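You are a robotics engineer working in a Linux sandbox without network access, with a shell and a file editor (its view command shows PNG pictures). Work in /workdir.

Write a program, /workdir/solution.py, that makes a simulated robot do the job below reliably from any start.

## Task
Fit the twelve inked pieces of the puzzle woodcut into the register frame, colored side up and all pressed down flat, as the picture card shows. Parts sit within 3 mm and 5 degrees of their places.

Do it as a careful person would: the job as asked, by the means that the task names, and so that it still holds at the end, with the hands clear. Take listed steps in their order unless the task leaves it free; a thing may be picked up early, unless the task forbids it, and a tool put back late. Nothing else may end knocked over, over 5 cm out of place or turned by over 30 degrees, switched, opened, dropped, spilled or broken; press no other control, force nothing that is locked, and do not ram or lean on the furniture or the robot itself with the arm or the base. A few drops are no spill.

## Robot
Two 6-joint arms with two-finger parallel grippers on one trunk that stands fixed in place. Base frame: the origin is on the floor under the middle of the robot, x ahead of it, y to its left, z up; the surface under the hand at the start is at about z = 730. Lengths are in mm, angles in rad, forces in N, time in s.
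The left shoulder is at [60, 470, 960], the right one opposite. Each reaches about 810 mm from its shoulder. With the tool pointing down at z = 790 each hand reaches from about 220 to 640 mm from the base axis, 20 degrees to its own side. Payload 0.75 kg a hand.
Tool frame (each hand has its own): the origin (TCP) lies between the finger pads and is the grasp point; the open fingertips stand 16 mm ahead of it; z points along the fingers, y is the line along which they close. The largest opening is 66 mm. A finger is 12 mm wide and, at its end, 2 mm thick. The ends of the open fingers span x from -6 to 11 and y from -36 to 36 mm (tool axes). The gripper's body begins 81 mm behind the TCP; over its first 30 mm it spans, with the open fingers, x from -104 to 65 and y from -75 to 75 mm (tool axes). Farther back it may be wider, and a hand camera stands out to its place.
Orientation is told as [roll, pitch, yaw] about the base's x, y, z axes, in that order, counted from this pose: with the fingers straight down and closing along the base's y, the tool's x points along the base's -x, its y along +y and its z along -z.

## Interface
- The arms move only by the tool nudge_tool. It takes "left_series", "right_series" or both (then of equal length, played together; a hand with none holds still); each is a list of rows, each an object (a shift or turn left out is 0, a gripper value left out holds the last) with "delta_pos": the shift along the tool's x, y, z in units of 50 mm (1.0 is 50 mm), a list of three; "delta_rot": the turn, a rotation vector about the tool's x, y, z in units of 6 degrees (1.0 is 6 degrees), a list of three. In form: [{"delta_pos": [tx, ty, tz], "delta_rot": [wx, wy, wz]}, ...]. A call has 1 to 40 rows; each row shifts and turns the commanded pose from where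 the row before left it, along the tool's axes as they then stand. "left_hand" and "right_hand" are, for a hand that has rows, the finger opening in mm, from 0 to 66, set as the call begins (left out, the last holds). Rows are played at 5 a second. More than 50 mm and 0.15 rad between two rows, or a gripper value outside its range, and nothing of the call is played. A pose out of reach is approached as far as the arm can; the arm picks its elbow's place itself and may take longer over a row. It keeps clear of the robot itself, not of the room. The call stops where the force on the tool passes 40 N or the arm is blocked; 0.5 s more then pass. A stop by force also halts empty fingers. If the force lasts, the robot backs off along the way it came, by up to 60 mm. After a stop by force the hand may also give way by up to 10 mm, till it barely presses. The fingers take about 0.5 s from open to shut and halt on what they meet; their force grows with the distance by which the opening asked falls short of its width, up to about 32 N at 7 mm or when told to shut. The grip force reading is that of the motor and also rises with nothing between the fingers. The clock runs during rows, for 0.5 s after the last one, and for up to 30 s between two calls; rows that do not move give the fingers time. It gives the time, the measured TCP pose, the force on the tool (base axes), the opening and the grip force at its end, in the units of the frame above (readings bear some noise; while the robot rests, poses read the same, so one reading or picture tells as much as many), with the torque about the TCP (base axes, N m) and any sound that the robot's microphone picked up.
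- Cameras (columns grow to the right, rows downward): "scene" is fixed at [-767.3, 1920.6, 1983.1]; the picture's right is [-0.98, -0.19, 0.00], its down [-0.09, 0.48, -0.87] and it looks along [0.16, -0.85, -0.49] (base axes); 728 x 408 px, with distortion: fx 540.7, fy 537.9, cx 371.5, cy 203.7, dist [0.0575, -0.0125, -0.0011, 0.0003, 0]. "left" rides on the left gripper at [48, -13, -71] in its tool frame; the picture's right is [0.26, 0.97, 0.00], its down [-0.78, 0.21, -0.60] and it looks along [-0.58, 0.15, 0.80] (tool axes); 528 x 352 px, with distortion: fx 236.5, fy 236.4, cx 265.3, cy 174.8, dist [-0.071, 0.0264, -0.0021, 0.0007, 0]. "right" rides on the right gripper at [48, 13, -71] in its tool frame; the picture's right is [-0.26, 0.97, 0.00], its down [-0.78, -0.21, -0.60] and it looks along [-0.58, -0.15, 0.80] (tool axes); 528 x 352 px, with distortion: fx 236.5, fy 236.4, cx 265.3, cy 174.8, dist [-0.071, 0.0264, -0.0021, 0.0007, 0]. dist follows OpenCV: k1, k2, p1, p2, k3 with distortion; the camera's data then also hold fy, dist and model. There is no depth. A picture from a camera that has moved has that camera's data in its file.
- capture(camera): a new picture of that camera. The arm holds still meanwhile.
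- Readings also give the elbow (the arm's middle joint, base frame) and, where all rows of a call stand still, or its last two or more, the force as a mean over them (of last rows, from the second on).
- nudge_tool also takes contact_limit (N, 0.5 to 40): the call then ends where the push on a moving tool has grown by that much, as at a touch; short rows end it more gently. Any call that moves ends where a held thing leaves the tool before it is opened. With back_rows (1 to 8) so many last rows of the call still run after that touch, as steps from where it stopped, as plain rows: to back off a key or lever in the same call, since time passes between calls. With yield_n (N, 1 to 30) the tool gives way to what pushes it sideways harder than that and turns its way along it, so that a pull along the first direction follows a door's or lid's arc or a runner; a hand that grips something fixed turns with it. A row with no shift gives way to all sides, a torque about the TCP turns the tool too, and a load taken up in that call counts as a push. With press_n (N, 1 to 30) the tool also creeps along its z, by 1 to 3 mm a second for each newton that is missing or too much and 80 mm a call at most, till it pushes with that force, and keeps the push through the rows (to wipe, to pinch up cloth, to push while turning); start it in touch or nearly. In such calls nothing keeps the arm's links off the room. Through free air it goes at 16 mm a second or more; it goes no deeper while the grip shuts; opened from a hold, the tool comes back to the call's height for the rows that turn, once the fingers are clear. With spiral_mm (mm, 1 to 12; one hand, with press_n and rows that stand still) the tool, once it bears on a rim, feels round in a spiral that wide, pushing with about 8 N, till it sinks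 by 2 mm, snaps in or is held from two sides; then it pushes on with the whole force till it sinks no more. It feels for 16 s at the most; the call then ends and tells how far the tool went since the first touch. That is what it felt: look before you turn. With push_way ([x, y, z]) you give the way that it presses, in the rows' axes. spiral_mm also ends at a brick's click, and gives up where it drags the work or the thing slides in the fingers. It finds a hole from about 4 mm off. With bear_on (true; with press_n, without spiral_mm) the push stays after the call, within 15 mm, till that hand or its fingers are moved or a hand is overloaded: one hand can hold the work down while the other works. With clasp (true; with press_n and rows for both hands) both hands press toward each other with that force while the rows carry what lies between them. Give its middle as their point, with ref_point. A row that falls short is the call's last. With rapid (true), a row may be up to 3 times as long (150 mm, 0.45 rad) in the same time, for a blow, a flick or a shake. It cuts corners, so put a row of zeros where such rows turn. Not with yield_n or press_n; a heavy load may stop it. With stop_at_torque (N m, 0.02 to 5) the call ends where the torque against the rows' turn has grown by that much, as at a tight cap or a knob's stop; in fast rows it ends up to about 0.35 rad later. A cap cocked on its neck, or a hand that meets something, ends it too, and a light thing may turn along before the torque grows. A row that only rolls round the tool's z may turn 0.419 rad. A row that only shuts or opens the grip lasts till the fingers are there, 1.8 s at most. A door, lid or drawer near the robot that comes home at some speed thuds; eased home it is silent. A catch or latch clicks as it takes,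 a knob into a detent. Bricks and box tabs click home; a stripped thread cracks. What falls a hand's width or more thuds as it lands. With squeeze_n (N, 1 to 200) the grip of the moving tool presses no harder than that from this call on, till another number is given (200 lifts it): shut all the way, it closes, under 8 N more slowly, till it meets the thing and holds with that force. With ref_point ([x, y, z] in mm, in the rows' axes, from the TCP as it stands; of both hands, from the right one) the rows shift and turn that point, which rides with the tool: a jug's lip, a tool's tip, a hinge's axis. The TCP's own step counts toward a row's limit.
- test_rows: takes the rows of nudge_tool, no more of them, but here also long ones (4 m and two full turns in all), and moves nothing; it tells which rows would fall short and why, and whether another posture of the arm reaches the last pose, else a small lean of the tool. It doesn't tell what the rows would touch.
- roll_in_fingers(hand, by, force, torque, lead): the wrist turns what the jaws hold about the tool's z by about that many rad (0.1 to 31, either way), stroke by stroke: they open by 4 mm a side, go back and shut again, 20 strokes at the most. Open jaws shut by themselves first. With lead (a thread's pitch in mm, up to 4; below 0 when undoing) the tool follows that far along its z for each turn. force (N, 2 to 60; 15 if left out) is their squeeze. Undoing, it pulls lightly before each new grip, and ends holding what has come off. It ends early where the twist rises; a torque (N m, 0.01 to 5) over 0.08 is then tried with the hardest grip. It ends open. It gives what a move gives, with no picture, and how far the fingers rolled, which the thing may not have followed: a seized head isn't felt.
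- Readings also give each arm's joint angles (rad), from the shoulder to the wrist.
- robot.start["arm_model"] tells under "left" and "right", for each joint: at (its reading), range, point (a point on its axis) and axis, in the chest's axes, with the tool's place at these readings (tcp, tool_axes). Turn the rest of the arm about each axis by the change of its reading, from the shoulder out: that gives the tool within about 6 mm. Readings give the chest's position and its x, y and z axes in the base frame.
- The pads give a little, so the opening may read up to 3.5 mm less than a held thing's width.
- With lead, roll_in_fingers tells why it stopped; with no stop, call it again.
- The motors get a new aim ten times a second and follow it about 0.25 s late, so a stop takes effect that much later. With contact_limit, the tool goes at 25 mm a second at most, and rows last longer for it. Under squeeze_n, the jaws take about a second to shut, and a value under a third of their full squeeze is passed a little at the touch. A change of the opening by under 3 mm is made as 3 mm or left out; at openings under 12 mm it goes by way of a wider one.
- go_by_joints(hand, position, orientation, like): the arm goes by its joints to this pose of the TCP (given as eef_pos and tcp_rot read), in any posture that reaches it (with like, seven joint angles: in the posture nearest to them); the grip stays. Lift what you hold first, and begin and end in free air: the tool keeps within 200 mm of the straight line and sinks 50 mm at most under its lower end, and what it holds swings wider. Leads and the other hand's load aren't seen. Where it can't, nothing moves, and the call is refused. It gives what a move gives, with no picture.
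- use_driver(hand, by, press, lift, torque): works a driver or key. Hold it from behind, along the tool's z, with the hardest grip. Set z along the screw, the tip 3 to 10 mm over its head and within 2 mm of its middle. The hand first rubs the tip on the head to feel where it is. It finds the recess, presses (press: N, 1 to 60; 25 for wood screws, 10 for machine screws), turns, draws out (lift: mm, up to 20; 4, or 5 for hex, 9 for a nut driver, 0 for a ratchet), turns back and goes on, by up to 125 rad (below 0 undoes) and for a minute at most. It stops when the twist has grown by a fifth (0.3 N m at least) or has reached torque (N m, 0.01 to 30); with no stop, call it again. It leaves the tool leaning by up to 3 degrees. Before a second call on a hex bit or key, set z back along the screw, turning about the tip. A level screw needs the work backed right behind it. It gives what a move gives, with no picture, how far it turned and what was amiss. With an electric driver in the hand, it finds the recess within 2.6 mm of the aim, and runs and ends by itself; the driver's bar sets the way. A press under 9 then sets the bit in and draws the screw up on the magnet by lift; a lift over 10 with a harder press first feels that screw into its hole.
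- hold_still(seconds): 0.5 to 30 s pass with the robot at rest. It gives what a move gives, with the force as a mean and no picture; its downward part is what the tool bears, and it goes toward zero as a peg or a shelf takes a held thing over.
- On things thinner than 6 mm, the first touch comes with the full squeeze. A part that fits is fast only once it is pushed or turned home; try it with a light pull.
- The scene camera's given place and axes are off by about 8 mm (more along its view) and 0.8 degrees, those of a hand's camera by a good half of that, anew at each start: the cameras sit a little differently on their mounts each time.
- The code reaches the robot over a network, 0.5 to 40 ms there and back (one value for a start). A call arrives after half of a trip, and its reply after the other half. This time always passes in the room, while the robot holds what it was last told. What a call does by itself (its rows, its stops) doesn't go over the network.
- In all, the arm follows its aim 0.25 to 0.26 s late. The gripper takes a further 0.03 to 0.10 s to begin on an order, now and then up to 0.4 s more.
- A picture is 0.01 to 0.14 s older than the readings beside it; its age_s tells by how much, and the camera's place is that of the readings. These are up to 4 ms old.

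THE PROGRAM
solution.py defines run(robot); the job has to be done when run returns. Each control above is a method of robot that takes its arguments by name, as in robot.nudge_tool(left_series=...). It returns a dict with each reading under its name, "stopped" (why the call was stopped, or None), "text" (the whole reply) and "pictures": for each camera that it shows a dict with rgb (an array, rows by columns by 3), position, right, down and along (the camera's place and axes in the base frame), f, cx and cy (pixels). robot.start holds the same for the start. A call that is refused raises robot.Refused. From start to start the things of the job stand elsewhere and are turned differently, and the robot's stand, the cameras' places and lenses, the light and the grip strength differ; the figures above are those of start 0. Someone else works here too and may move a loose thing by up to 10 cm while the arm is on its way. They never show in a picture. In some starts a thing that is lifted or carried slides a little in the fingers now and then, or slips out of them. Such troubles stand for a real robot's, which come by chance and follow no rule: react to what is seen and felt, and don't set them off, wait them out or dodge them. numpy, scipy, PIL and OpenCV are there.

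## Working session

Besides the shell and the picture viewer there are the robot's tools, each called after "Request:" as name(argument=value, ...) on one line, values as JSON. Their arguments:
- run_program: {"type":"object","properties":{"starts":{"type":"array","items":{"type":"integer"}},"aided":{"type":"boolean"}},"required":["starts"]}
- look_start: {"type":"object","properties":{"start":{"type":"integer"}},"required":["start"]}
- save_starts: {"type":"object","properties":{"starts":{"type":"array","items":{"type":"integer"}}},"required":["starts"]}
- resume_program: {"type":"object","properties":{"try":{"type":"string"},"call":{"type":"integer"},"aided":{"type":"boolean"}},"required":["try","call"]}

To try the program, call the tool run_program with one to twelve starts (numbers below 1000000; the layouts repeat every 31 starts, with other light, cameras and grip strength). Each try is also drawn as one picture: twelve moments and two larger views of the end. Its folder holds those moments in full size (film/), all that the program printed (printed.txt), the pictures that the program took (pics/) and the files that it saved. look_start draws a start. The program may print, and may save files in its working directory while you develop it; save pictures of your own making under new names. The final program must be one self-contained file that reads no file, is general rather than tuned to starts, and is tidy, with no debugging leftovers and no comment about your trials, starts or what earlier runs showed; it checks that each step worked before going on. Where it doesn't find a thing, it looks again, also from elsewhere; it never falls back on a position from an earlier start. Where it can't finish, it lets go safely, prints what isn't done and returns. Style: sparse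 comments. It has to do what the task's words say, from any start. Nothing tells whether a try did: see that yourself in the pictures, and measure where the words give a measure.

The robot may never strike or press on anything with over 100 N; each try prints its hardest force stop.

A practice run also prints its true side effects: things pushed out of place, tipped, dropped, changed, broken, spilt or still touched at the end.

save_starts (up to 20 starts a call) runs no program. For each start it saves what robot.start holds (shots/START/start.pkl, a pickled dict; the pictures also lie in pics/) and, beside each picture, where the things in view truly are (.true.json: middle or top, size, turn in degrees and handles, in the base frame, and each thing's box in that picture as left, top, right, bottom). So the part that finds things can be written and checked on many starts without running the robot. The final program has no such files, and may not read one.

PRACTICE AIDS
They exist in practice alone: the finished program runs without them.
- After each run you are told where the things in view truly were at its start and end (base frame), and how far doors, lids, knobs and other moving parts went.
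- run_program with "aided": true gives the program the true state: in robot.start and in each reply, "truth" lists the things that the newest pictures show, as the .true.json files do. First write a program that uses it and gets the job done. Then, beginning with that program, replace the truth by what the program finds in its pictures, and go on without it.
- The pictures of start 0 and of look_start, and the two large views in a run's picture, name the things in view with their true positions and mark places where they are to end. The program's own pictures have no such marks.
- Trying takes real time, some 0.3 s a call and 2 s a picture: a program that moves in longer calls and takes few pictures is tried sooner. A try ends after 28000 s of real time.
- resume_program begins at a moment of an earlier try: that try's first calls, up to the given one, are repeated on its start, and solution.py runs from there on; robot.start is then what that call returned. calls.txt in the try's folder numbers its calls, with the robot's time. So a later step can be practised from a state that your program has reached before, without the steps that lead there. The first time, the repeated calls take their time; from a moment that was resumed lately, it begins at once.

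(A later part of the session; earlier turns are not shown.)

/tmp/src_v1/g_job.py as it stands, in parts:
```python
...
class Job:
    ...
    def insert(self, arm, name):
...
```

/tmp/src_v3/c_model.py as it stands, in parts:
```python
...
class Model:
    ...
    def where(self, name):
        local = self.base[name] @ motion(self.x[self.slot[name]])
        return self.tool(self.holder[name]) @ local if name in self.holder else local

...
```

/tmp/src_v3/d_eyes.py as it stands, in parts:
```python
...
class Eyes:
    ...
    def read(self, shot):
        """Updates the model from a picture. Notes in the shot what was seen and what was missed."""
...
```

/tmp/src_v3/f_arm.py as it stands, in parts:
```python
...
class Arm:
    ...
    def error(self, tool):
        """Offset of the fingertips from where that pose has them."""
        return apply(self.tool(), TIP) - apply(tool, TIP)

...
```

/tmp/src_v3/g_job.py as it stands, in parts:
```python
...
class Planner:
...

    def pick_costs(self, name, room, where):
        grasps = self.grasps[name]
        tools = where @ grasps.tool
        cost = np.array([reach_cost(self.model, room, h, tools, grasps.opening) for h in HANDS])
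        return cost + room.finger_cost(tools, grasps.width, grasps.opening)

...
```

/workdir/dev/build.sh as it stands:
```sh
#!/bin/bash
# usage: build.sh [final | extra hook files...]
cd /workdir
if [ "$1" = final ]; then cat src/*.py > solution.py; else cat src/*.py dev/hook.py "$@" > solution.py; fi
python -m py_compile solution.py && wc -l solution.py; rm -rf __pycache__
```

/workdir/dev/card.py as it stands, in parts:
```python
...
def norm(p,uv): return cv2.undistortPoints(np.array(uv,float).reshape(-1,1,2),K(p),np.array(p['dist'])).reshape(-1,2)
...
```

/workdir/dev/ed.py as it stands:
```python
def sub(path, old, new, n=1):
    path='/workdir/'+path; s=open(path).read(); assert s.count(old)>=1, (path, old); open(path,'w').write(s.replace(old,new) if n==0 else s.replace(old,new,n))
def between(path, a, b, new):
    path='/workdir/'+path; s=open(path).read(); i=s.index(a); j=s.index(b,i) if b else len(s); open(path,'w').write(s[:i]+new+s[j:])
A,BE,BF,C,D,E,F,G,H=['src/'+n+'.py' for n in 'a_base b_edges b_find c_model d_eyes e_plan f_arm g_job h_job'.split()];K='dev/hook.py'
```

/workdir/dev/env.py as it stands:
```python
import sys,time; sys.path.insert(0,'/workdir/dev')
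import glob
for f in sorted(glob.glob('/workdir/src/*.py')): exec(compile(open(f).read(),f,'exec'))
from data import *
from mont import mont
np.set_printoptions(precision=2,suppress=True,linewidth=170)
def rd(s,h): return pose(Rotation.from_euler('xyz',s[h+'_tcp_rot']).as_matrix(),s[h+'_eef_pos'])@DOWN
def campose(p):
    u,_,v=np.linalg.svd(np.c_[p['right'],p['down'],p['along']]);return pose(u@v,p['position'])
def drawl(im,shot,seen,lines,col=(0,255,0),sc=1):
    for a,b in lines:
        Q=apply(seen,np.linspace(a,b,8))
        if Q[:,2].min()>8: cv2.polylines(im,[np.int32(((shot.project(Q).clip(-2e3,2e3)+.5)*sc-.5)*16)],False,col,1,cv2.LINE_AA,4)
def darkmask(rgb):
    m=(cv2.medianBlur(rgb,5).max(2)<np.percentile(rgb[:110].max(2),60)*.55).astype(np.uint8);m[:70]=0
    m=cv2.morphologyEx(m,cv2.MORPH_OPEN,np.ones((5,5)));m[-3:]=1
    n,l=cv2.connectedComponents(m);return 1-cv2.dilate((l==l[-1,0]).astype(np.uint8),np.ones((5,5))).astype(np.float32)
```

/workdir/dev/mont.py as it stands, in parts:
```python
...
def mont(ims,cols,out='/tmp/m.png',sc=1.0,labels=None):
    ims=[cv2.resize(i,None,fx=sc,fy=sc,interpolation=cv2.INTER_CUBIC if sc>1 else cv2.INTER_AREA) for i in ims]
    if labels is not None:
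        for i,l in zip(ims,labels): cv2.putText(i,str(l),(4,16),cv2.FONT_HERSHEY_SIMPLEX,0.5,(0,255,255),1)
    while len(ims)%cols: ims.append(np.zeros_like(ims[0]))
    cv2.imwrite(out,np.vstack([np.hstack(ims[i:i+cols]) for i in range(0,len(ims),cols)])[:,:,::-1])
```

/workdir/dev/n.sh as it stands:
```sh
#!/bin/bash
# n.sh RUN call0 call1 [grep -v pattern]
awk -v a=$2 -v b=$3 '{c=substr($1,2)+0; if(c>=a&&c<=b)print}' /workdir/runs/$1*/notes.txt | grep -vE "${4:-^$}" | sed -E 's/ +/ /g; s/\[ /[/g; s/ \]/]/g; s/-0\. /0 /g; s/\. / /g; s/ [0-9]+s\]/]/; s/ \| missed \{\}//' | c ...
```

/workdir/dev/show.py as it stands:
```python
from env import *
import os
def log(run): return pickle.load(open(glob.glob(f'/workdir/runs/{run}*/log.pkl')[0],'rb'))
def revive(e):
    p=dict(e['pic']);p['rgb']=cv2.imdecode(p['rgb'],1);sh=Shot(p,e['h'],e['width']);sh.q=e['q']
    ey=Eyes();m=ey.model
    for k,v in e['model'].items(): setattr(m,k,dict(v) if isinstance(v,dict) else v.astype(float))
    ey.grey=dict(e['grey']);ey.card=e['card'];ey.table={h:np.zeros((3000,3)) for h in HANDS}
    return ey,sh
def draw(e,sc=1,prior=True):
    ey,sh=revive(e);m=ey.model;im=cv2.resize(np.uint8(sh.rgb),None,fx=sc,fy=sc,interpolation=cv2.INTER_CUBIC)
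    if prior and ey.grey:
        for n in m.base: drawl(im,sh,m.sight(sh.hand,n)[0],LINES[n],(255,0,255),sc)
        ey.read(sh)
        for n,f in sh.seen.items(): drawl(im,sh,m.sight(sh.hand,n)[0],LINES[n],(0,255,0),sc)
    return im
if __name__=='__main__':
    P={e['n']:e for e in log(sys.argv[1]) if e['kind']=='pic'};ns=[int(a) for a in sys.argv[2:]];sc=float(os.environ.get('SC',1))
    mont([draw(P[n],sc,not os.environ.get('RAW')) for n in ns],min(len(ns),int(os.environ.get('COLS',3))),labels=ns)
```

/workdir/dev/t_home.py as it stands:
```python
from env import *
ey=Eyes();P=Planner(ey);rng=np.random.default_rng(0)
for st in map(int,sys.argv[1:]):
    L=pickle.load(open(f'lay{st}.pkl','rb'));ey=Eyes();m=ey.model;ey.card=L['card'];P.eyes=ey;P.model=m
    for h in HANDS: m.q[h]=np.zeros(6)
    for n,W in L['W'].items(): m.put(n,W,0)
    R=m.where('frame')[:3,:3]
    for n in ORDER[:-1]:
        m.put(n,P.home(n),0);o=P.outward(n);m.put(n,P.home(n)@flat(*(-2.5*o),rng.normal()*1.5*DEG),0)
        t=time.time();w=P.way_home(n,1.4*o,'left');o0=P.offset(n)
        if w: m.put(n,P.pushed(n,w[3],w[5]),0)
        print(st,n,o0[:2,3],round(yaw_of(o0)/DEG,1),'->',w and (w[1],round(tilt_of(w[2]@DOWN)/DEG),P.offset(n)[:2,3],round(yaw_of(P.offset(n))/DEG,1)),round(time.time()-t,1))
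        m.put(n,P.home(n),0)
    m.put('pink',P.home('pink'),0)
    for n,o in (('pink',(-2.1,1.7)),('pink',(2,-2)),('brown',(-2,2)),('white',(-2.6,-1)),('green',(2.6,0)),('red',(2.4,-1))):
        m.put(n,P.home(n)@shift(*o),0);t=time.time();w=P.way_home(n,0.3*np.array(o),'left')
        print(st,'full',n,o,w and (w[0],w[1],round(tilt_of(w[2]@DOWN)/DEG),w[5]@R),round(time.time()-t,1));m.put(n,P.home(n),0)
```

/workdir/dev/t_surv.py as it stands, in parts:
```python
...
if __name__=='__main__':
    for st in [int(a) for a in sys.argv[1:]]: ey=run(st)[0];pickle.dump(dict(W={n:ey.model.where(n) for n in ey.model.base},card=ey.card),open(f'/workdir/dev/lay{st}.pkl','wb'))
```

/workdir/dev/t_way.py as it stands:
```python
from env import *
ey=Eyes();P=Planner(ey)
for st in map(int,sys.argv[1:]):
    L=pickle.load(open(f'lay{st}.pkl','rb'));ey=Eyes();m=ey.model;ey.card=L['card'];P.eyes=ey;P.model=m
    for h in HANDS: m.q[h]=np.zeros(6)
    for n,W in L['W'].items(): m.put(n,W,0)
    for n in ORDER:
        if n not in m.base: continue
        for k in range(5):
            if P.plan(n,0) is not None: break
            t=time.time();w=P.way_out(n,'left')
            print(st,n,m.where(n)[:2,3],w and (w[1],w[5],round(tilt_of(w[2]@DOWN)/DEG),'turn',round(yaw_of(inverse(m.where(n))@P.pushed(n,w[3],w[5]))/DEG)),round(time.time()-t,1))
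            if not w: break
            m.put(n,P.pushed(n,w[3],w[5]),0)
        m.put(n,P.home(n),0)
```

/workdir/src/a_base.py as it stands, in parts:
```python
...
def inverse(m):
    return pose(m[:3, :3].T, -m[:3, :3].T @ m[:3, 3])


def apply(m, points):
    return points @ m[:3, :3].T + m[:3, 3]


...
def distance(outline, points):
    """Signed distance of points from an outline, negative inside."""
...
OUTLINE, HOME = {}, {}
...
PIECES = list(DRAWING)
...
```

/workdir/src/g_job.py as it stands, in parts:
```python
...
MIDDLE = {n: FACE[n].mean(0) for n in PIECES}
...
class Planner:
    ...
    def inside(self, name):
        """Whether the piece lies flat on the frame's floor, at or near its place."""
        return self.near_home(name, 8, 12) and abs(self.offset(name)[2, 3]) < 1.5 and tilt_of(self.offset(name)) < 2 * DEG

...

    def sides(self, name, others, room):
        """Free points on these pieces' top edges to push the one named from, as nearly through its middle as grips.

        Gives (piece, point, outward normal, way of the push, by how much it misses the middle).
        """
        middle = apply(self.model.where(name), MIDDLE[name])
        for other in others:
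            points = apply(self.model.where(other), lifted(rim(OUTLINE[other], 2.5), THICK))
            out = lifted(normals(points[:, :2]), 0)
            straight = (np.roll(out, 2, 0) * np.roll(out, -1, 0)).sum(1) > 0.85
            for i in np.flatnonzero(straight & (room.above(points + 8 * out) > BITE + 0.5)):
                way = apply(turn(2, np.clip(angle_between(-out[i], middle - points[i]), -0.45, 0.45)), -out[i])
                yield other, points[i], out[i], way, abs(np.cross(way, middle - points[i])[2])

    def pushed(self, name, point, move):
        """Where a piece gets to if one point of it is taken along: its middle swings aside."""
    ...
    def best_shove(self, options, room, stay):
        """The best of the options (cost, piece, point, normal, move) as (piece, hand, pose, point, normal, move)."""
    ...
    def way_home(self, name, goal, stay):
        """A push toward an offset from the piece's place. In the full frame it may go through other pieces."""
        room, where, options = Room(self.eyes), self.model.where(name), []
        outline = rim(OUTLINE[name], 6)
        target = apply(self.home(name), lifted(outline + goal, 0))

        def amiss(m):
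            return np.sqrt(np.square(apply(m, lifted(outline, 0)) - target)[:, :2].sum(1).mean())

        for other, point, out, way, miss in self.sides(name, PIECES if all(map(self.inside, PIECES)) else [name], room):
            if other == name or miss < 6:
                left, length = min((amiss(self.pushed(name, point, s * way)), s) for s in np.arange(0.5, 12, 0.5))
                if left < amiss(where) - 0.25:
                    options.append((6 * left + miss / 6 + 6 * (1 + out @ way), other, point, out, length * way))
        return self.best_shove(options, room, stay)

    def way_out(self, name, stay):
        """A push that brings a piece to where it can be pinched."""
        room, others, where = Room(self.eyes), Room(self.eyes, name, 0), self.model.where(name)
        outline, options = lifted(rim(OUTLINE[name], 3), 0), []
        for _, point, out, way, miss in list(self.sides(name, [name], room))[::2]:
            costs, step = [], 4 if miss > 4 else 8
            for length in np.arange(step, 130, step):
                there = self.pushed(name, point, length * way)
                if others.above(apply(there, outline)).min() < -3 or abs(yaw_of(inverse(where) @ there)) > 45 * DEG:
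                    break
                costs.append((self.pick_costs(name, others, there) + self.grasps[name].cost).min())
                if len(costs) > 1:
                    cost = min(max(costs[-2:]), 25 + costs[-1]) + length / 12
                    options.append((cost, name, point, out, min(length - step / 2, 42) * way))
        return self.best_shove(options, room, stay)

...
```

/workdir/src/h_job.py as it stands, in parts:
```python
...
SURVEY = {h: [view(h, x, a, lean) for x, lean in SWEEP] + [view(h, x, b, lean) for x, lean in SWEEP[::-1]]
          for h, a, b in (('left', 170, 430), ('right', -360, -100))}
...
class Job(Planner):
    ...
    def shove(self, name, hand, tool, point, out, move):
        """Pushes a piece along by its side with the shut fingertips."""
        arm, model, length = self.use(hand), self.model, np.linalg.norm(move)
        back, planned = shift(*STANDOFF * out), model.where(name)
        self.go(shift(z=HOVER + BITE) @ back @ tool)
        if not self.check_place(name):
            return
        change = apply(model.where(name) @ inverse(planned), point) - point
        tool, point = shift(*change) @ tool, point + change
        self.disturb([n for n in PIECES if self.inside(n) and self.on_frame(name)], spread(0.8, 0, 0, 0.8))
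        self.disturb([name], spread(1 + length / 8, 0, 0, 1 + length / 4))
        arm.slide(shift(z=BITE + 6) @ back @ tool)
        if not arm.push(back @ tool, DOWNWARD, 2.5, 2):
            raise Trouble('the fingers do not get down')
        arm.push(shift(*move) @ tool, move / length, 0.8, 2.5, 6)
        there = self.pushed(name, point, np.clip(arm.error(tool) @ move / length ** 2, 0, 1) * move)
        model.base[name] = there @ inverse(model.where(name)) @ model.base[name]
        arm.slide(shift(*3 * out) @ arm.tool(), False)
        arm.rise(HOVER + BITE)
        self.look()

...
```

```bash
cd /workdir; cat > /tmp/e3.py <<'EOF'
import sys; sys.path.insert(0,'/workdir/dev')
from ed import *
s=open('/tmp/src_v3/g_job.py').read(); i=s.index('    def pick_costs'); j=s.index('    def way_out')
sub(G,'    def sides(self',s[i:j]+'    def sides(self')
between(G,'''        for other, point, out, way, miss in self.sides(name, PIECES''','    def way_out','''        for other, point, out, way, miss in self.sides(name, PIECES if all(map(self.inside, PIECES)) else [name], room):
            if other != name and miss > 6:
                continue
            left, length = min((amiss(self.pushed(name, point, s * way)), s) for s in np.arange(0.5, 12, 0.5))
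            if left < amiss(where) - 0.25:
                line = np.linspace(point - 0.1 * out, apply(where, MIDDLE[name]), 500)
                span = np.linalg.norm(line[-1] - point)
                if other != name:
                    gaps = [distance(OUTLINE[n], apply(inverse(self.model.where(n)), line)) > 0 for n in PIECES]
                    length += 0.6 * span * np.all(gaps, 0).mean()
                options.append((6 * left + miss / 6 + span / 30 + 6 * (1 + out @ way), other, point, out, length * way))
        return self.best_shove(options, room, stay)

''')
EOF
python /tmp/e3.py && dev/build.sh; cd dev; export OMP_NUM_THREADS=1 OPENBLAS_NUM_THREADS=1; python t_way.py 4 6 9 13; python t_home.py 1 18 | grep full
```

```text
2097 solution.py
4 blue [601.37 -56.34] ('right', array([-21.11,   6.19,   0.  ]), 32, 'turn', -21) 3.0
6 red [585.5  -29.18] ('right', array([ 7.93, 18.36,  0.  ]), 32, 'turn', 0) 2.5
9 purple [318.12 -99.67] ('left', array([2.97, 5.21, 0.  ]), 28, 'turn', 4) 0.6
9 purple [318.53 -94.39] ('left', array([ -4.5 , -11.13,   0.  ]), 12, 'turn', 0) 0.5
13 blue [613.69 -38.99] ('right', array([  7.98, -37.15,   0.  ]), 36, 'turn', 33) 2.3
1 full pink (-2.1, 1.7) ('black', 'left', 12, array([ 2.26, -1.09,  0.  ])) 0.4
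1 full pink (2, -2) ('blue', 'left', 16, array([-1.13,  2.35,  0.  ])) 0.5
1 full brown (-2, 2) ('purple', 'left', 28, array([ 2.04, -4.22, -0.  ])) 0.5
1 full white (-2.6, -1) ('green', 'left', 0, array([2.52, 0.83, 0.  ])) 0.4
1 full green (2.6, 0) ('teal', 'right', 0, array([-2.5 ,  0.02, -0.  ])) 0.3
1 full red (2.4, -1) ('teal', 'right', 0, array([-4.11,  1.53, -0.  ])) 0.3
18 full pink (-2.1, 1.7) ('black', 'left', 16, array([ 2.26, -1.09,  0.  ])) 0.4
18 full pink (2, -2) ('blue', 'left', 12, array([-1.13,  2.35, -0.  ])) 0.5
18 full brown (-2, 2) ('purple', 'left', 32, array([ 2.04, -4.22,  0.  ])) 0.5
18 full white (-2.6, -1) ('green', 'left', 0, array([ 2.52,  0.83, -0.  ])) 0.5
18 full green (2.6, 0) ('teal', 'right', 12, array([-2.5 ,  0.02, -0.  ])) 0.4
18 full red (2.4, -1) ('teal', 'right', 12, array([-4.11,  1.53, -0.  ])) 0.5
```

```bash
cd /workdir; cat > /tmp/e4.py <<'EOF'
import sys; sys.path.insert(0,'/workdir/dev')
from ed import *
sub(H,"""        there = self.pushed(name, point, np.clip(arm.error(tool) @ move / length ** 2, 0, 1) * move)
        model.base[name] = there @ inverse(model.where(name)) @ model.base[name]
""","""        share = np.clip(arm.error(tool) @ move / length ** 2, 0, 0.6 if self.inside(name) else 1)
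        model.base[name] = self.pushed(name, point, share * move) @ inverse(model.where(name)) @ model.base[name]
""")
EOF
python /tmp/e4.py && dev/build.sh
```

```text
2097 solution.py
```

Request:
run_program(starts=[13,6,9], aided=true)

```text
start 13: the program ran to its end; ended at 997 s after 611 calls; force stops 0; side effects: none; picture: runs/022_start13/film.png
truly, at the start (base frame, mm): grey woodcut piece middle [588.0, 261.0, 739.0], turned 121.0 degrees; blue woodcut piece middle [613.0, -34.0, 739.0], turned -21.0 degrees; teal woodcut piece middle [625.0, -129.0, 739.0], turned 35.0 degrees; green woodcut piece middle [322.0, -216.0, 739.0], turned 66.0 degrees; brown woodcut piece middle [417.0, -231.0, 739.0], turned 42.0 degrees; yellow woodcut piece middle [496.0, 182.0, 739.0], turned -91.0 degrees; white woodcut piece middle [341.0, -70.0, 739.0], turned -42.0 degrees; pink woodcut piece middle [489.0, -369.0, 739.0], turned -77.0 degrees; red woodcut piece middle [641.0, 105.0, 739.0], turned -174.0 degrees; black woodcut piece middle [583.0, -293.0, 739.0], turned 132.0 degrees; purple woodcut piece middle [469.0, 373.0, 739.0], turned 43.0 degrees; orange woodcut piece middle [413.0, 189.0, 739.0], turned -74.0 degrees
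truly, at the end (base frame, mm): grey woodcut piece middle [431.0, 53.0, 748.0], turned -90.0 degrees; blue woodcut piece middle [424.0, -10.0, 748.0], turned -90.0 degrees; teal woodcut piece middle [437.0, -72.0, 748.0], turned -90.0 degrees; green woodcut piece middle [457.0, 41.0, 748.0], turned -90.0 degrees; brown woodcut piece middle [446.0, -22.0, 748.0], turned -89.0 degrees; yellow woodcut piece middle [487.0, -74.0, 748.0], turned -90.0 degrees; white woodcut piece middle [496.0, -27.0, 748.0], turned -90.0 degrees; pink woodcut piece middle [493.0, 15.0, 748.0], turned -90.0 degrees; red woodcut piece middle [506.0, 47.0, 748.0], turned -89.0 degrees; black woodcut piece middle [513.0, 64.0, 748.0], turned -90.0 degrees; purple woodcut piece middle [525.0, 11.0, 748.0], turned -90.0 degrees; orange woodcut piece middle [521.0, -62.0, 748.0], turned -90.0 degrees; scrap tray middle [400.0, 510.0, 745.0], turned -90.0 degrees; knurled end nut middle [600.0, 610.0, 738.0], turned -90.0 degrees; roller spindle middle [430.0, 800.0, 846.0], turned -90.0 degrees
All twelve pieces lie in their places, pressed flat.
{'SURVEY:': 1, 'PLAN': 19, 'IN': 13, 'RELEASED': 18, 'SHOVE': 12, 'TROUBLE': 2, 'ASIDE': 2, 'SPOT': 4, 'MOVED': 3, 'PRESS': 12} inside 12
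clock 996.7 calls 611 pics 178 cpu 70

start 6: the program ran to its end; ended at 942 s after 568 calls; force stops 0; side effects: none; picture: runs/022_start6/film.png
truly, at the start (base frame, mm): grey woodcut piece middle [707.0, 301.0, 739.0], turned 98.0 degrees; blue woodcut piece middle [292.0, 197.0, 739.0], turned 65.0 degrees; teal woodcut piece middle [514.0, -154.0, 739.0], turned -35.0 degrees; green woodcut piece middle [354.0, -273.0, 739.0], turned -43.0 degrees; brown woodcut piece middle [465.0, -319.0, 739.0], turned 123.0 degrees; yellow woodcut piece middle [352.0, 32.0, 739.0], turned -126.0 degrees; white woodcut piece middle [414.0, -152.0, 739.0], turned 1.0 degrees; pink woodcut piece middle [557.0, -335.0, 739.0], turned 19.0 degrees; red woodcut piece middle [594.0, -33.0, 739.0], turned 2.0 degrees; black woodcut piece middle [675.0, -261.0, 739.0], turned -164.0 degrees; purple woodcut piece middle [376.0, 323.0, 739.0], turned -149.0 degrees; orange woodcut piece middle [440.0, 221.0, 739.0], turned -29.0 degrees
truly, at the end (base frame, mm): grey woodcut piece middle [431.0, 53.0, 748.0], turned -90.0 degrees; blue woodcut piece middle [424.0, -10.0, 748.0], turned -90.0 degrees; teal woodcut piece middle [438.0, -71.0, 748.0], turned -90.0 degrees; brown woodcut piece middle [445.0, -22.0, 748.0], turned -90.0 degrees; yellow woodcut piece middle [488.0, -73.0, 748.0], turned -90.0 degrees; white woodcut piece middle [495.0, -26.0, 748.0], turned -90.0 degrees; pink woodcut piece middle [493.0, 14.0, 748.0], turned -89.0 degrees; red woodcut piece middle [506.0, 46.0, 748.0], turned -90.0 degrees; black woodcut piece middle [514.0, 63.0, 748.0], turned -90.0 degrees; purple woodcut piece middle [525.0, 9.0, 748.0], turned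 -90.0 degrees; orange woodcut piece middle [521.0, -61.0, 748.0], turned -90.0 degrees; scrap tray middle [400.0, 510.0, 745.0], turned -90.0 degrees; knurled end nut middle [600.0, 610.0, 738.0], turned -90.0 degrees; roller spindle middle [430.0, 800.0, 846.0], turned -90.0 degrees; roller handle middle [610.0, 690.0, 752.0], turned -90.0 degrees
All twelve pieces lie in their places, pressed flat.
{'SURVEY:': 1, 'PLAN': 19, 'SHOVE': 11, 'RELEASED': 16, 'IN': 12, 'SPOT': 2, 'MOVED': 2, 'PRESS': 12} inside 12
clock 941.6 calls 568 pics 162 cpu 72

start 9: the program ran to its end; ended at 858 s after 540 calls; force stops 0; side effects: none; picture: runs/022_start9/film.png
truly, at the start (base frame, mm): grey woodcut piece middle [571.0, 356.0, 739.0], turned 39.0 degrees; blue woodcut piece middle [418.0, 270.0, 739.0], turned -159.0 degrees; teal woodcut piece middle [493.0, -258.0, 739.0], turned -51.0 degrees; green woodcut piece middle [661.0, -297.0, 739.0], turned -89.0 degrees; brown woodcut piece middle [252.0, -40.0, 739.0], turned 96.0 degrees; yellow woodcut piece middle [365.0, 177.0, 739.0], turned 115.0 degrees; white woodcut piece middle [370.0, -307.0, 739.0], turned -1.0 degrees; pink woodcut piece middle [473.0, -404.0, 739.0], turned -40.0 degrees; red woodcut piece middle [604.0, 57.0, 739.0], turned 21.0 degrees; black woodcut piece middle [318.0, -204.0, 739.0], turned 147.0 degrees; purple woodcut piece middle [324.0, -98.0, 739.0], turned 125.0 degrees; orange woodcut piece middle [518.0, 197.0, 739.0], turned -120.0 degrees
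truly, at the end (base frame, mm): grey woodcut piece middle [381.0, 3.0, 748.0], turned -90.0 degrees; blue woodcut piece middle [374.0, -60.0, 748.0], turned -90.0 degrees; teal woodcut piece middle [387.0, -121.0, 748.0], turned -90.0 degrees; green woodcut piece middle [407.0, -9.0, 748.0], turned -90.0 degrees; brown woodcut piece middle [396.0, -71.0, 748.0], turned -90.0 degrees; yellow woodcut piece middle [438.0, -122.0, 748.0], turned -90.0 degrees; white woodcut piece middle [445.0, -75.0, 748.0], turned -90.0 degrees; red woodcut piece middle [458.0, -3.0, 748.0], turned -91.0 degrees; black woodcut piece middle [464.0, 14.0, 748.0], turned -90.0 degrees; purple woodcut piece middle [475.0, -41.0, 748.0], turned -90.0 degrees; orange woodcut piece middle [471.0, -111.0, 748.0], turned -90.0 degrees; scrap tray middle [350.0, 460.0, 745.0], turned -90.0 degrees; knurled end nut middle [550.0, 560.0, 738.0], turned -90.0 degrees; roller spindle middle [380.0, 750.0, 846.0], turned -90.0 degrees; roller handle middle [560.0, 640.0, 752.0], turned -90.0 degrees
All twelve pieces lie in their places, pressed flat.
{'SURVEY:': 1, 'PLAN': 19, 'IN': 12, 'RELEASED': 17, 'SHOVE': 8, 'TROUBLE': 2, 'ASIDE': 2, 'SPOT': 2, 'MOVED': 2, 'PRESS': 12} inside 12
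clock 858.5 calls 540 pics 159 cpu 62
```

```bash
cd /workdir; cat > dev/ev.sh <<'EOF'
#!/bin/bash
# ev.sh RUN [pattern]
grep -E "${2:-TROUBLE|ASIDE|SPOT|MOVED|SHOVE|shoved|OUT|TIPPED|EXCEPTION|!!|SURVEY|Error|located}" /workdir/runs/$1*/notes.txt -h | sed -E 's/ +/ /g; s/\[ /[/g; s/ \]/]/g; s/-0\. /0 /g; s/\. / /g; s/ [0-9]+s\]/]/; s/ tilt None//' | cut -c1-170
EOF
chmod +x dev/ev.sh; for s in 13 6 9; do echo == $s; dev/ev.sh 022_start$s; grep -E "^\[.*\] end" runs/022_start$s/notes.txt | sed -E 's/.*end //; s/off//; s/\[/ /; s/\]//' | awk '{printf "%s %s,%s,%s; ", $1,$2,$3,$7} END {print ""}'; done
```

```text
== 13
[44 p20] SURVEY: missing []
[66 p27] SHOVE blue right [7.8 -37.2 0.] at [613.5 -39 730 0 0 -22.1]
[77 p29] shoved blue by [12.7 -15.8 -0.] at [626.3 -54.8 730 0 0 4.6] unsure
[79 p30] located blue at [617.6 -60.5 730 0 0 -16.5] true [616 -56 739.] yaw -16.0 tilt 0
[86 p32] TROUBLE it is not seen in the hand
[86 p32] ASIDE blue
[95 p34] SPOT blue True at [558.2 -191 730 0 0 -10.8] true [558 -186 739.] yaw -10.0 tilt 0
[95 p34] located blue at [558.2 -191 730 0 0 -10.8] true [558 -186 739.] yaw -10.0 tilt 0
[156 p52] SHOVE grey right [-2.1 1.4 0.] off [0 0.9 0.1 0 0 -1.6]
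[166 p54] shoved grey by [-1.7 0.8 -0.] off [-0.7 -0.9 0.1 0 0 -0.1] 
[168 p55] located blue off [-0.7 -0.9 0.1 0 0 -0.1] true [424 -10 748.] yaw -90.0 tilt 0
[189 p62] SHOVE green right [-2.6 3.1 0.] off [1.6 1 0 0 0 0.2]
[198 p64] shoved green by [-2.4 2.3 0.] off [-0.7 -1.5 0 0 0 -0.2] 
[200 p65] located blue off [-0.3 -0.7 0 0 0 -0.] true [424 -10 748.] yaw -90.0 tilt 0
[258 p83] SHOVE brown right [-5.4 -0.8 0.] off [-1.2 4 0 0 0 0.7]
[260 p84] SPOT brown False unknown true [450 -22 748.] yaw -89.0 tilt 0
[260 p84] MOVED brown off [-1.2 4 0 0 0 0.7] true [450 -22 748.] yaw -89.0 tilt 0
[260 p84] shoved brown by [0 0 0.] off [-1.2 4 0 0 0 0.7] unsure
[262 p85] located brown off [-1.3 4.1 0 0 0 0.5] true [450 -22 748.] yaw -89.0 tilt 0
[262 p85] SHOVE brown right [-5.4 -0.7 0.] off [-1.3 4.1 0 0 0 0.5]
[264 p86] SPOT brown False unknown true [450 -22 748.] yaw -89.0 tilt 0
[264 p86] MOVED brown off [-1.3 4.1 0 0 0 0.5] true [450 -22 748.] yaw -89.0 tilt 0
[264 p86] shoved brown by [0 0 0.] off [-1.3 4.1 0 0 0 0.5] unsure
[266 p87] located brown off [-1.1 3.9 0 0 0 1.] true [450 -22 748.] yaw -89.0 tilt 0
[266 p87] SHOVE teal right [-2.4 -0.7 0.] off [-0.5 0.7 0 0 0 1.1]
[268 p88] SPOT teal False unknown true [438 -72 748.] yaw -89.0 tilt 0
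[268 p88] MOVED teal off [-0.5 0.7 0 0 0 1.1] true [438 -72 748.] yaw -89.0 tilt 0
[268 p88] shoved teal by [0 0 0.] off [-0.5 0.7 0 0 0 1.1] unsure
[270 p89] located teal off [-0.4 0.7 0 0 0 1.1] true [438 -72 748.] yaw -89.0 tilt 0
[270 p89] SHOVE orange right [0.9 -1.8 0.] off [-0.8 0.7 0 0 0 -0.]
[279 p91] shoved orange by [0.2 -0.3 0.] off [-0.4 1 0 0 0 0.1] 
[281 p92] located teal off [-0.4 0.7 0 0 0 1.1] true [438 -72 748.] yaw -89.0 tilt 0
[297 p96] SHOVE brown left [-5.2 -1.7 0.] off [-1.3 4.1 0 0 0 0.6]
[306 p98] shoved brown by [-3.4 -0.7 -0.] off [-0.6 0.6 0 0 0 1.1] 
[306 p98] SHOVE teal left [-1.9 -0.5 0.] off [-0.5 0.6 0 0 0 1.1]
[315 p100] shoved teal by [-1.2 -0.5 0.] off [-0.1 -0.6 0 0 0 1.] unsure
[317 p101] located teal off [-0.4 0.2 0 0 0 1.2] true [438 -72 748.] yaw -89.0 tilt 0
[359 p114] TROUBLE out of reach
[359 p114] ASIDE purple
[369 p116] located orange off [0.1 0.6 0 0 0 -0.] true [521 -61 748.] yaw -90.0 tilt 0
[430 p134] SHOVE purple left [1.1 1 0.] off [1.8 0.5 0.1 0 0 0.3]
[439 p136] shoved purple by [0.5 1.8 -0.] off [0.2 0.9 0.1 0 0 0.] 
[441 p137] located brown off [-0.2 0.2 0.1 0 0 -0.4] true [447 -23 748.] yaw -91.0 tilt 0
[489 p151] SHOVE white left [-0.5 -1.9 0.] off [-0.5 0.9 0 -0.1 0 -1.3]
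[497 p153] shoved white by [-0.1 -0.9 0.] off [0.4 0.8 0 0 0 -1.6] 
[499 p154] located green off [-0.7 -1.7 0 0 0 -0.3] true [457 41 748.] yaw -90.0 tilt 0
[499 p154] SHOVE red left [0.8 2.4 0.] off [0 -1.7 0 0 0 2.]
[507 p156] shoved red by [0.6 1 0.] off [-1 -1.1 0 0 0 1.] 
[509 p157] located green off [-0.8 -1.8 0 0 0 -0.1] true [457 41 748.] yaw -90.0 tilt 0
[608 p177] located green off [-0.7 -1.3 0 0 0 0.] true [457 41 748.] yaw -90.0 tilt 0
[610 p178] located purple off [-1.3 0.7 0.1 0 0 -0.1] true [525 11 748.] yaw -90.0 tilt 0
grey -0.7,-0.7,-0.1; blue -0.8,-0.6,-0.1; teal -0.3,-0.5,0.1; green -0.6,-1.3,0.; brown 0.,-1.1,0.3; yellow 0.8,-0.5,0.1; white 1.6,1.3,-0.; pink 0.1,0.1,0.4; red -0.8,-0.3,0.6; black -0.5,-0.2,-0.1; purple -1.3,0.7,-0.1; orange 0.8,0.7,0.; 
== 6
[44 p20] SURVEY: missing []
[44 p20] SHOVE grey left [-27.7 -19.8 0.] at [695.5 305 730 0 0 99.8]
[54 p22] shoved grey by [-11.3 -23.3 -0.] at [684.2 281.7 730 0 0 126.4] unsure
[56 p23] located grey at [679 294.9 730 0 0 111.7] true [687 292 739.] yaw 111.0 tilt 0
[156 p55] SHOVE green right [-3.4 3 0.] off [1.7 1.9 -0.1 0 -0.1 1.6]
[165 p57] shoved green by [-3.5 2.2 0.] off [-0.8 -1.6 0 0 -0.1 -0.1] 
[167 p58] located blue off [-1.2 -0.9 0 0 0 -0.1] true [424 -10 748.] yaw -90.0 tilt 0
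[230 p76] SHOVE brown right [-2.9 -0.9 0.] off [-1 1.7 0 0 0 -1.3]
[232 p77] SPOT brown False unknown true [448 -22 748.] yaw -91.0 tilt 0
[232 p77] MOVED brown off [-1.1 1.7 0 0 0 -1.3] true [448 -22 748.] yaw -91.0 tilt 0
[232 p77] shoved brown by [0 0 0.] off [-1.1 1.7 0 0 0 -1.3] unsure
[234 p78] located brown off [-1.1 1.7 0 0 0 -1.4] true [448 -22 748.] yaw -91.0 tilt 0
[320 p103] SHOVE brown left [-2.3 -1 0.] off [-1.2 0.7 0.1 0.1 0 -3.]
[322 p104] SPOT brown False unknown true [447 -22 748.] yaw -93.0 tilt 0
[322 p104] MOVED brown off [-1.2 0.7 0.1 0.1 0 -3.] true [447 -22 748.] yaw -93.0 tilt 0
[322 p104] shoved brown by [0 0 0.] off [-1.2 0.7 0.1 0.1 0 -3.] unsure
[324 p105] located brown off [-1.3 0.6 0 0 0 -3.1] true [447 -22 748.] yaw -93.0 tilt 0
[324 p105] SHOVE purple left [1.2 0.9 0.] off [1.7 0.4 0 0 0 0.]
[333 p107] shoved purple by [0.4 0.3 0.] off [1.4 0.8 0 0 0 -0.] 
[335 p108] located brown off [-1.3 0.6 0 0 0 -3.1] true [447 -22 748.] yaw -93.0 tilt 0
[335 p108] SHOVE yellow left [0.1 -2 0.] off [-0.3 -0.1 0 0.1 -0.1 -0.8]
[345 p110] shoved yellow by [0.2 -1 -0.] off [0.7 0.2 0 0.1 0 -1.6] 
[347 p111] located brown off [-1.2 0.6 0 0 0 -3.1] true [447 -22 748.] yaw -93.0 tilt 0
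[347 p111] SHOVE brown left [-2.3 -1 0.] off [-1.2 0.6 0 0 0 -3.1]
[356 p113] shoved brown by [-2 -0.8 -0.] off [-0.3 -1.3 0 0 0 0.5] 
[382 p120] SHOVE red right [8 18.4 0.] at [587.2 -31.6 730 0 0 2.1]
[391 p122] shoved red by [2.8 18.1 -0.] at [590 -13.5 730 0 0 -1.2] 
[391 p122] SHOVE red right [13 -39.9 0.] at [590 -13.5 730 0 0 -1.2]
[401 p124] shoved red by [20 -20 -0.] at [609.9 -33.5 730 0 0 -11.9] 
[441 p135] SHOVE white left [0.7 -3.4 0.] off [-1.9 -0.9 0 0 -0.1 -3.5]
[450 p137] shoved white by [0.5 -2.4 -0.] off [0.6 -0.5 0 0 -0.1 -2.5] 
[452 p138] located green off [-0.8 -1.5 -0.1 0 0 -0.2] true [457 41 748.] yaw -90.0 tilt 0
[452 p138] SHOVE red left [0.5 1.4 0.] off [0 -1.2 -0.1 0 0 0.8]
[462 p140] shoved red by [-0.6 1.8 0.] off [-1.7 -1.8 -0.1 0 0 -0.3] 
[464 p141] located green off [-0.8 -1.6 -0.1 0 0 -0.3] true [457 41 748.] yaw -90.0 tilt 0
[565 p161] located green off [-0.8 -1.3 -0.1 0 -0.1 0.1] true [457 41 748.] yaw -90.0 tilt 0
[567 p162] located orange off [-0.1 0.7 0 0 0 -0.4] true [521 -61 748.] yaw -90.0 tilt 0
grey -0.8,-0.8,-0.1; blue -1.4,-0.6,0.; teal -0.7,0.2,0.; green -0.8,-1.3,0.1; brown -1.3,-1.3,-0.1; yellow -0.2,0.8,0.; white 0.5,0.1,0.1; pink 0.9,0.3,1.2; red 0.,-0.3,0.1; black -0.6,0.5,0.; purple -0.2,0.6,-0.2; orange -0.1,0.7,-0.4; 
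== 9
[44 p20] SURVEY: missing []
[108 p41] SHOVE blue right [-3 -0.5 0.] off [-0.2 1.2 0 0 0 -0.7]
[117 p43] shoved blue by [-1 -0.1 0.] off [-0.2 0.3 0 0 0 -0.3] 
[117 p43] SHOVE grey right [-1.9 1.6 0.] off [0.2 0.2 0 0 0 -2.4]
[127 p45] shoved grey by [-0.1 0.2 -0.] off [0 0.1 0 0 0 -1.7] 
[129 p46] located blue off [-0.3 0.4 0 0 0 -0.3] true [375 -60 748.] yaw -90.0 tilt 0
[140 p50] TROUBLE it is not seen in the hand
[140 p50] ASIDE green
[167 p58] SHOVE green left [-1.4 3.2 0.] off [1.9 -0.2 0 0 0 -0.7]
[169 p59] SPOT green False unknown true [408 -12 748.] yaw -91.0 tilt 0
[169 p59] MOVED green off [1.9 -0.1 0 0 0 -0.7] true [408 -12 748.] yaw -91.0 tilt 0
[169 p59] shoved green by [0 0 0.] off [1.9 -0.1 0 0 0 -0.7] unsure
[171 p60] located green off [2.2 -0.1 0 0 0 -0.8] true [408 -12 748.] yaw -91.0 tilt 0
[174 p61] SPOT brown True at [291.5 0.9 730 0 0 91.3] true [298 3 739.] yaw 91.0 tilt 0
[174 p61] MOVED brown at [291.5 0.9 730 0 0 91.3] true [298 3 739.] yaw 91.0 tilt 0
[174 p61] SHOVE green right [-1.6 3.7 0.] off [2.2 -0.1 0 0 0 -0.8]
[183 p63] shoved green by [-1.3 2.7 0.] off [-0.4 -1.5 0 0 0 -0.5] 
[242 p81] SHOVE brown right [-2.7 -1.4 0.] off [-1.3 1 0 0 0 1.3]
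[250 p83] shoved brown by [-1.2 -0.2 -0.] off [-1.2 -0.2 0 0 0 1.7] 
[250 p83] SHOVE teal right [-3 -0.2 0.] off [-0.1 1.3 0 0 0 0.1]
[259 p85] shoved teal by [-2.2 -0.4 0.] off [0.3 -0.9 0 0 0 -0.] 
[261 p86] located orange off [0.7 0.3 0 0 0 0.3] true [471 -112 748.] yaw -90.0 tilt 0
[261 p86] SHOVE orange right [1 -0.1 0.] off [0.7 0.3 0 0 0 0.3]
[270 p88] shoved orange by [0.4 1.4 0.] off [-0.7 0.7 0 0 0 -0.1] 
[311 p99] SHOVE purple right [-3.6 11.4 0.] at [317.4 -99.6 730 0 0 124.6]
[320 p101] shoved purple by [-4 10.4 0.] at [313.4 -89.2 730 0 0 123.8] 
[434 p137] TROUBLE it is not seen in the hand
[434 p137] ASIDE pink
[537 p158] located blue off [-0.7 -0.8 -0.1 0 0 -0.1] true [374 -60 748.] yaw -90.0 tilt 0
[539 p159] located purple off [-0.2 0.7 0 0 0 -0.1] true [475 -41 748.] yaw -90.0 tilt 0
grey -0.7,-0.6,-0.4; blue -0.7,-0.8,-0.1; teal -0.6,0.,0.1; green -0.6,-1.2,-0.4; brown -2.,-0.6,-0.2; yellow -0.7,0.6,0.1; white -0.1,0.2,0.2; pink -0.3,1.7,0.6; red -1.2,1.2,-0.3; black -0.6,0.5,-0.1; purple -0.2,0.7,-0.1; orange 0.3,0.9,0.1; 
```

```bash
cd /workdir; export OMP_NUM_THREADS=1 OPENBLAS_NUM_THREADS=1; dev/n.sh 022_start13 66 86; echo; dev/n.sh 022_start13 338 362; echo;  dev/n.sh 022_start9 129 140; dev/n.sh 022_start9 424 434; cd dev; cat > m2.py <<'EOF'
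from show import *
ims=[];lab=[]
for a in sys.argv[1:]:
    run,ns=a.split(':');P={e['n']:e for e in log(run) if e['kind']=='pic'}
    for n in ns.split(','): ims.append(draw(P[int(n)],float(os.environ.get('SC',1)),not os.environ.get('RAW')));lab.append(run[-2:]+':'+n)
mont(ims,min(len(ims),int(os.environ.get('COLS',3))),labels=lab)
EOF
python m2.py 022_start13:31,32,29 022_start9:49,50,137
```

```text
[66 p27] look left seen frame orange purple yellow grey
[66 p27] RELEASED grey off [-0.1 1 0 0 0 -1.6] true [432 52 748.] yaw -92.0 tilt 0
[66 p27] PLAN blue None
[66 p27] SHOVE blue right [7.8 -37.2 0.] at [613.5 -39 730 0 0 -22.1]
[67 p27] travel left err [0.6 -1.1 -0.8] q [0.17, -0.32, 2.25, -0.02, 1.24, 0.17]
[69 p27] travel right err [1.4 0.7 1.7] q [0.76, 1.1, 0.75, -0.21, 0.66, -2.81]
[70 p28] look right seen frame yellow blue teal red
[70 p28] place blue at [613.7 -39.1 730 0 0 -21.9] true [613 -34 739.] yaw -21.0 tilt 0
[71 p28] slide by [-1.7 -0.8 -28.3] err [0.4 -1 0.3] F [-5.2, -5.5, 2.7]
[72 p28] slide C by [-0.4 1 -13.3] err [1.3 0.4 0.7] F [-2.3, -2.1, 2.3]
[73 p28] slide C by [5.4 -41.9 -0.7] err [-1.5 5.6 5.1] F [6.2, 6.7, -2.4]
[74 p28] slide C by [2 -8 -5.1] err [-1.8 9.1 5.1] F [2.0, 3.3, 6.1]
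[75 p28] slide C by [0.7 2.9 0.] err [0.7 -0.6 0.4] F [-6.3, -6.6, 1.5]
[76 p28] slide by [0 0 39.] err [0.4 0.3 0.8] F [7.9, 7.0, -3.4]
[77 p29] look right seen frame yellow teal red | missed {'blue': 0.61}
[77 p29] shoved blue by [12.7 -15.8 -0.] at [626.3 -54.8 730 0 0 4.6] unsure
[78 p29] travel right err [0.9 -0.2 1.9] q [0.74, 0.88, 0.99, -0.33, 0.76, -2.51]
[79 p30] look right seen frame yellow blue teal red
[79 p30] located blue at [617.6 -60.5 730 0 0 -16.5] true [616 -56 739.] yaw -16.0 tilt 0
[79 p30] PLAN blue right g 649 cost 11.3 w 26.7 lean 40 at [617.6 -60.5 730 0 0 -16.5] stage [531.4 -194.]
[80 p30] travel right err [0.8 0.4 0.4] q [0.78, 1.1, 0.75, -0.62, 0.83, 1.05]
[81 p31] look right seen blue teal
[81 p31] place blue at [617.2 -60.9 730 0 0 -16.6] true [616 -56 739.] yaw -16.0 tilt 0
[82 p31] slide by [-1.3 -0.8 -30.6] err [-0.6 0 -1.2] F [-6.8, -6.1, 2.2]
[83 p31] slide C by [0.6 0 -12.8] err [0.6 2.6 1.] F [2.1, 3.4, 1.1]
[84 p31] grip 0 -> 21.9 31.8
[85 p31] slide by [0 0 40.] err [-0.3 0.9 -0.6] F [8.4, 7.7, -3.4]
[86 p32] look right seen teal | missed {'blue': 0.53}
[86 p32] refit blue False
[86 p32] TROUBLE it is not seen in the hand
[86 p32] ASIDE blue

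[339 p107] grip 62.0 -> 62.1 0.0
[340 p107] slide by [0 0 38.] err [-0.1 -0.1 1.] F [2.3, 1.7, -2.0]
[341 p108] look right seen frame orange yellow green white blue brown teal
[341 p108] RELEASED yellow off [0.4 -0.9 0 0 0 -0.1] true [486 -73 748.] yaw -90.0 tilt 0
[341 p108] PLAN purple left g 105 cost 4.0 w 29.8 lean -36 at [474.1 368.3 730 0 0 42.6] stage None
[343 p108] travel right err [0.6 0.4 -0.6] q [0.17, -0.32, 2.25, 0.01, 1.2, 0.13]
[344 p108] travel left err [1.6 -0.6 0.5] q [0.55, 0.45, 2.06, -1.04, 0.76, -1.03]
[345 p109] look left seen purple
[345 p109] place purple at [474.4 368.1 730 0 0 42.5] true [469 373 739.] yaw 43.0 tilt 0
[346 p109] slide by [-1.2 0.4 -30.5] err [0.5 -0.2 0.2] F [-2.1, 0.3, 2.6]
[347 p109] slide C by [-0.5 0.2 -14.2] err [0.8 -0.7 0.7] F [-1.3, 0.0, 2.2]
[348 p109] grip 0 -> 25.8 32.1
[349 p109] slide by [0 0 40.] err [1.1 -1.5 1.1] F [3.2, -1.4, -3.8]
[350 p110] look left seen | missed {'purple': 0.78}
[350 p110] refit purple True
[350 p110] hold purple change [8.3 -0.6 0.8 -0.2 -1 9.2] at [482.1 371.7 771.9 -0.3 -1 51.8] true [476 376 781.] yaw 52.0 tilt 1
[352 p110] travel left err [0.9 -0.2 0.8] q [0.57, 1.2, 0.55, 0.58, 1.22, 1.8]
[353 p111] look left seen frame purple yellow green grey blue brown teal
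[353 p111] hold purple change [-0.2 -0.4 -0.7 0 0.4 -0.1] off [-0.2 0.5 31.1 0.1 0.5 0.1] true [525 9 779.] yaw -90.0 tilt 1
[354 p111] slide by [-2.2 2.7 -5.2] err [0.3 -0.7 -0.1] F [11.5, -6.9, -3.9]
[355 p112] look left seen frame purple green grey blue brown teal
[355 p112] hold purple change [0.1 0.1 0 0.1 0.1 0.] off [-2.1 -1.3 25.8 0.4 0.2 -0.2] true [523 11 774.] yaw -90.0 tilt 1
[356 p112] slide C by [-0.4 0.8 -11.9] err [-1.1 0.4 -2.1] F [-4.6, 2.3, 1.1]
[357 p113] look left seen frame purple green grey blue brown
[357 p113] hold purple change [0.2 0.2 0 0 0.2 -0.1] off [-3 -2.7 11.9 0 0.4 -0.] true [522 12 760.] yaw -90.0 tilt 0
[357 p113] IN purple way flat [-2.8 -1.8] room 2.6 off [-3 -2.7 11.9 0 0.4 -0.] foot 12.1
[358 p113] slide C by [0 0.1 -7.2] err [-0.2 1 -1.4] F [-2.1, 0.4, 1.4]
[359 p114] look left seen frame purple green grey blue brown
[359 p114] hold purple change [0.3 0 0 0.1 0 0.1] off [-3.7 -2.8 3.4 0.2 0.3 0.1] true [521 13 751.] yaw -90.0 tilt 0
[359 p114] TROUBLE out of reach
[359 p114] ASIDE purple
[360 p114] slide by [0 0 27.8] err [-1.4 0.1 -0.3] F [8.6, -5.3, -4.2]
[361 p114] travel left err [-0.1 1.6 -0.2] q [0.31, 0.86, 1.24, 0.7, 1.08, 1.35]
[362 p114] slide by [0.1 -1.6 -29.8] err [0 0.9 -1.2] F [-4.6, 1.4, 1.5]

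[129 p46] look right seen brown frame purple grey blue teal
[129 p46] located blue off [-0.3 0.4 0 0 0 -0.3] true [375 -60 748.] yaw -90.0 tilt 0
[129 p46] PLAN green right g 13 cost 1.7 w 35.0 lean 16 at [653.1 -299.3 730 0 0 -89.5] stage None
[130 p46] travel right err [1.8 -1.1 -1.] q [0.18, 0.99, 0.85, 0.29, 1.07, -0.83]
[131 p47] look right seen green
[131 p47] place green at [654.3 -298.8 730 0 0 -89.3] true [661 -297 739.] yaw -89.0 tilt 0
[132 p47] slide by [-0.5 1.8 -28.8] err [3.2 -0.8 1.4] F [1.9, 0.9, 2.2]
[133 p47] slide C by [-3.2 0.8 -15.4] err [-0.2 1.9 -0.1] F [-0.9, -0.8, 2.2]
[134 p47] grip 0 -> 33.9 33.4
[135 p47] slide by [0 0 40.] err [-0.6 0.4 -1.4] F [1.6, 0.2, -3.6]
[136 p48] look right seen green
[136 p48] hold green change [-1.6 0.4 0.1 0.1 -0.7 -1.6] at [653.9 -296.8 768.7 -0.6 -0.5 -90.7] true [661 -295 777.] yaw -90.0 tilt 0
[137 p48] travel right err [-0.3 -1.2 0.1] q [0.89, 0.73, 1.36, 0.11, 0.72, -0.08]
[138 p49] look right seen frame orange grey blue | missed {'green': 0.59}
[138 p49] refit green True
[138 p49] hold green change [-1.3 0.9 0.2 0.3 -0.5 2.9] off [0 0.5 31.3 0.3 -0.7 2.8] true [409 -9 780.] yaw -87.0 tilt 0
[139 p49] slide by [1.9 -1.8 -5.4] err [1.1 0.7 0.2] F [0.2, 1.3, 1.8]
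[140 p50] look right seen yellow frame grey blue | missed {'green': 0.62, 'red': 0.42}
[140 p50] refit green False
[140 p50] TROUBLE it is not seen in the hand
[140 p50] ASIDE green
[424 p133] travel right err [0.8 -1.2 0.3] q [0.1, 0.46, 1.84, 0.17, 0.81, -1.66]
[425 p134] look right seen pink
[425 p134] place pink at [467.3 -405.2 730 0 0 -40.2] true [473 -404 739.] yaw -40.0 tilt 0
[426 p134] slide by [-0.3 0.9 -30.2] err [-0.2 0.1 -0.2] F [-0.2, -0.5, 1.9]
[427 p134] slide C by [0.2 -0.1 -13.8] err [-0.1 -0.3 -0.2] F [-2.3, -0.5, 2.6]
[428 p134] grip 0 -> 37.5 32.5
[429 p134] slide by [0 0 40.] err [-0.3 -0.5 -0.2] F [0.7, 0.5, -3.7]
[430 p135] look right seen pink
[430 p135] hold pink change [-0.1 0.1 0.1 0 0 0.] at [467 -405.6 769.9 0 0 -40.2] true [473 -404 779.] yaw -40.0 tilt 0
[431 p135] travel right err [-0.4 0.1 -1.7] q [0.84, 0.92, 0.97, 0.07, 1.15, 0.01]
[432 p136] look right seen yellow frame orange pink black purple grey white green brown
[432 p136] hold pink change [-0.2 0.1 0.3 0.1 0 -0.1] off [-0.1 -0.3 29.6 0.1 -0.4 0.1] true [442 -35 778.] yaw -90.0 tilt 0
[433 p136] slide by [0.9 1.2 1.2] err [-0.1 -0.4 -0.8] F [6.1, 6.3, -2.2]
[434 p137] look right seen yellow frame orange black purple grey white green | missed {'pink': 0.77}
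[434 p137] refit pink False
[434 p137] TROUBLE it is not seen in the hand
[434 p137] ASIDE pink
```

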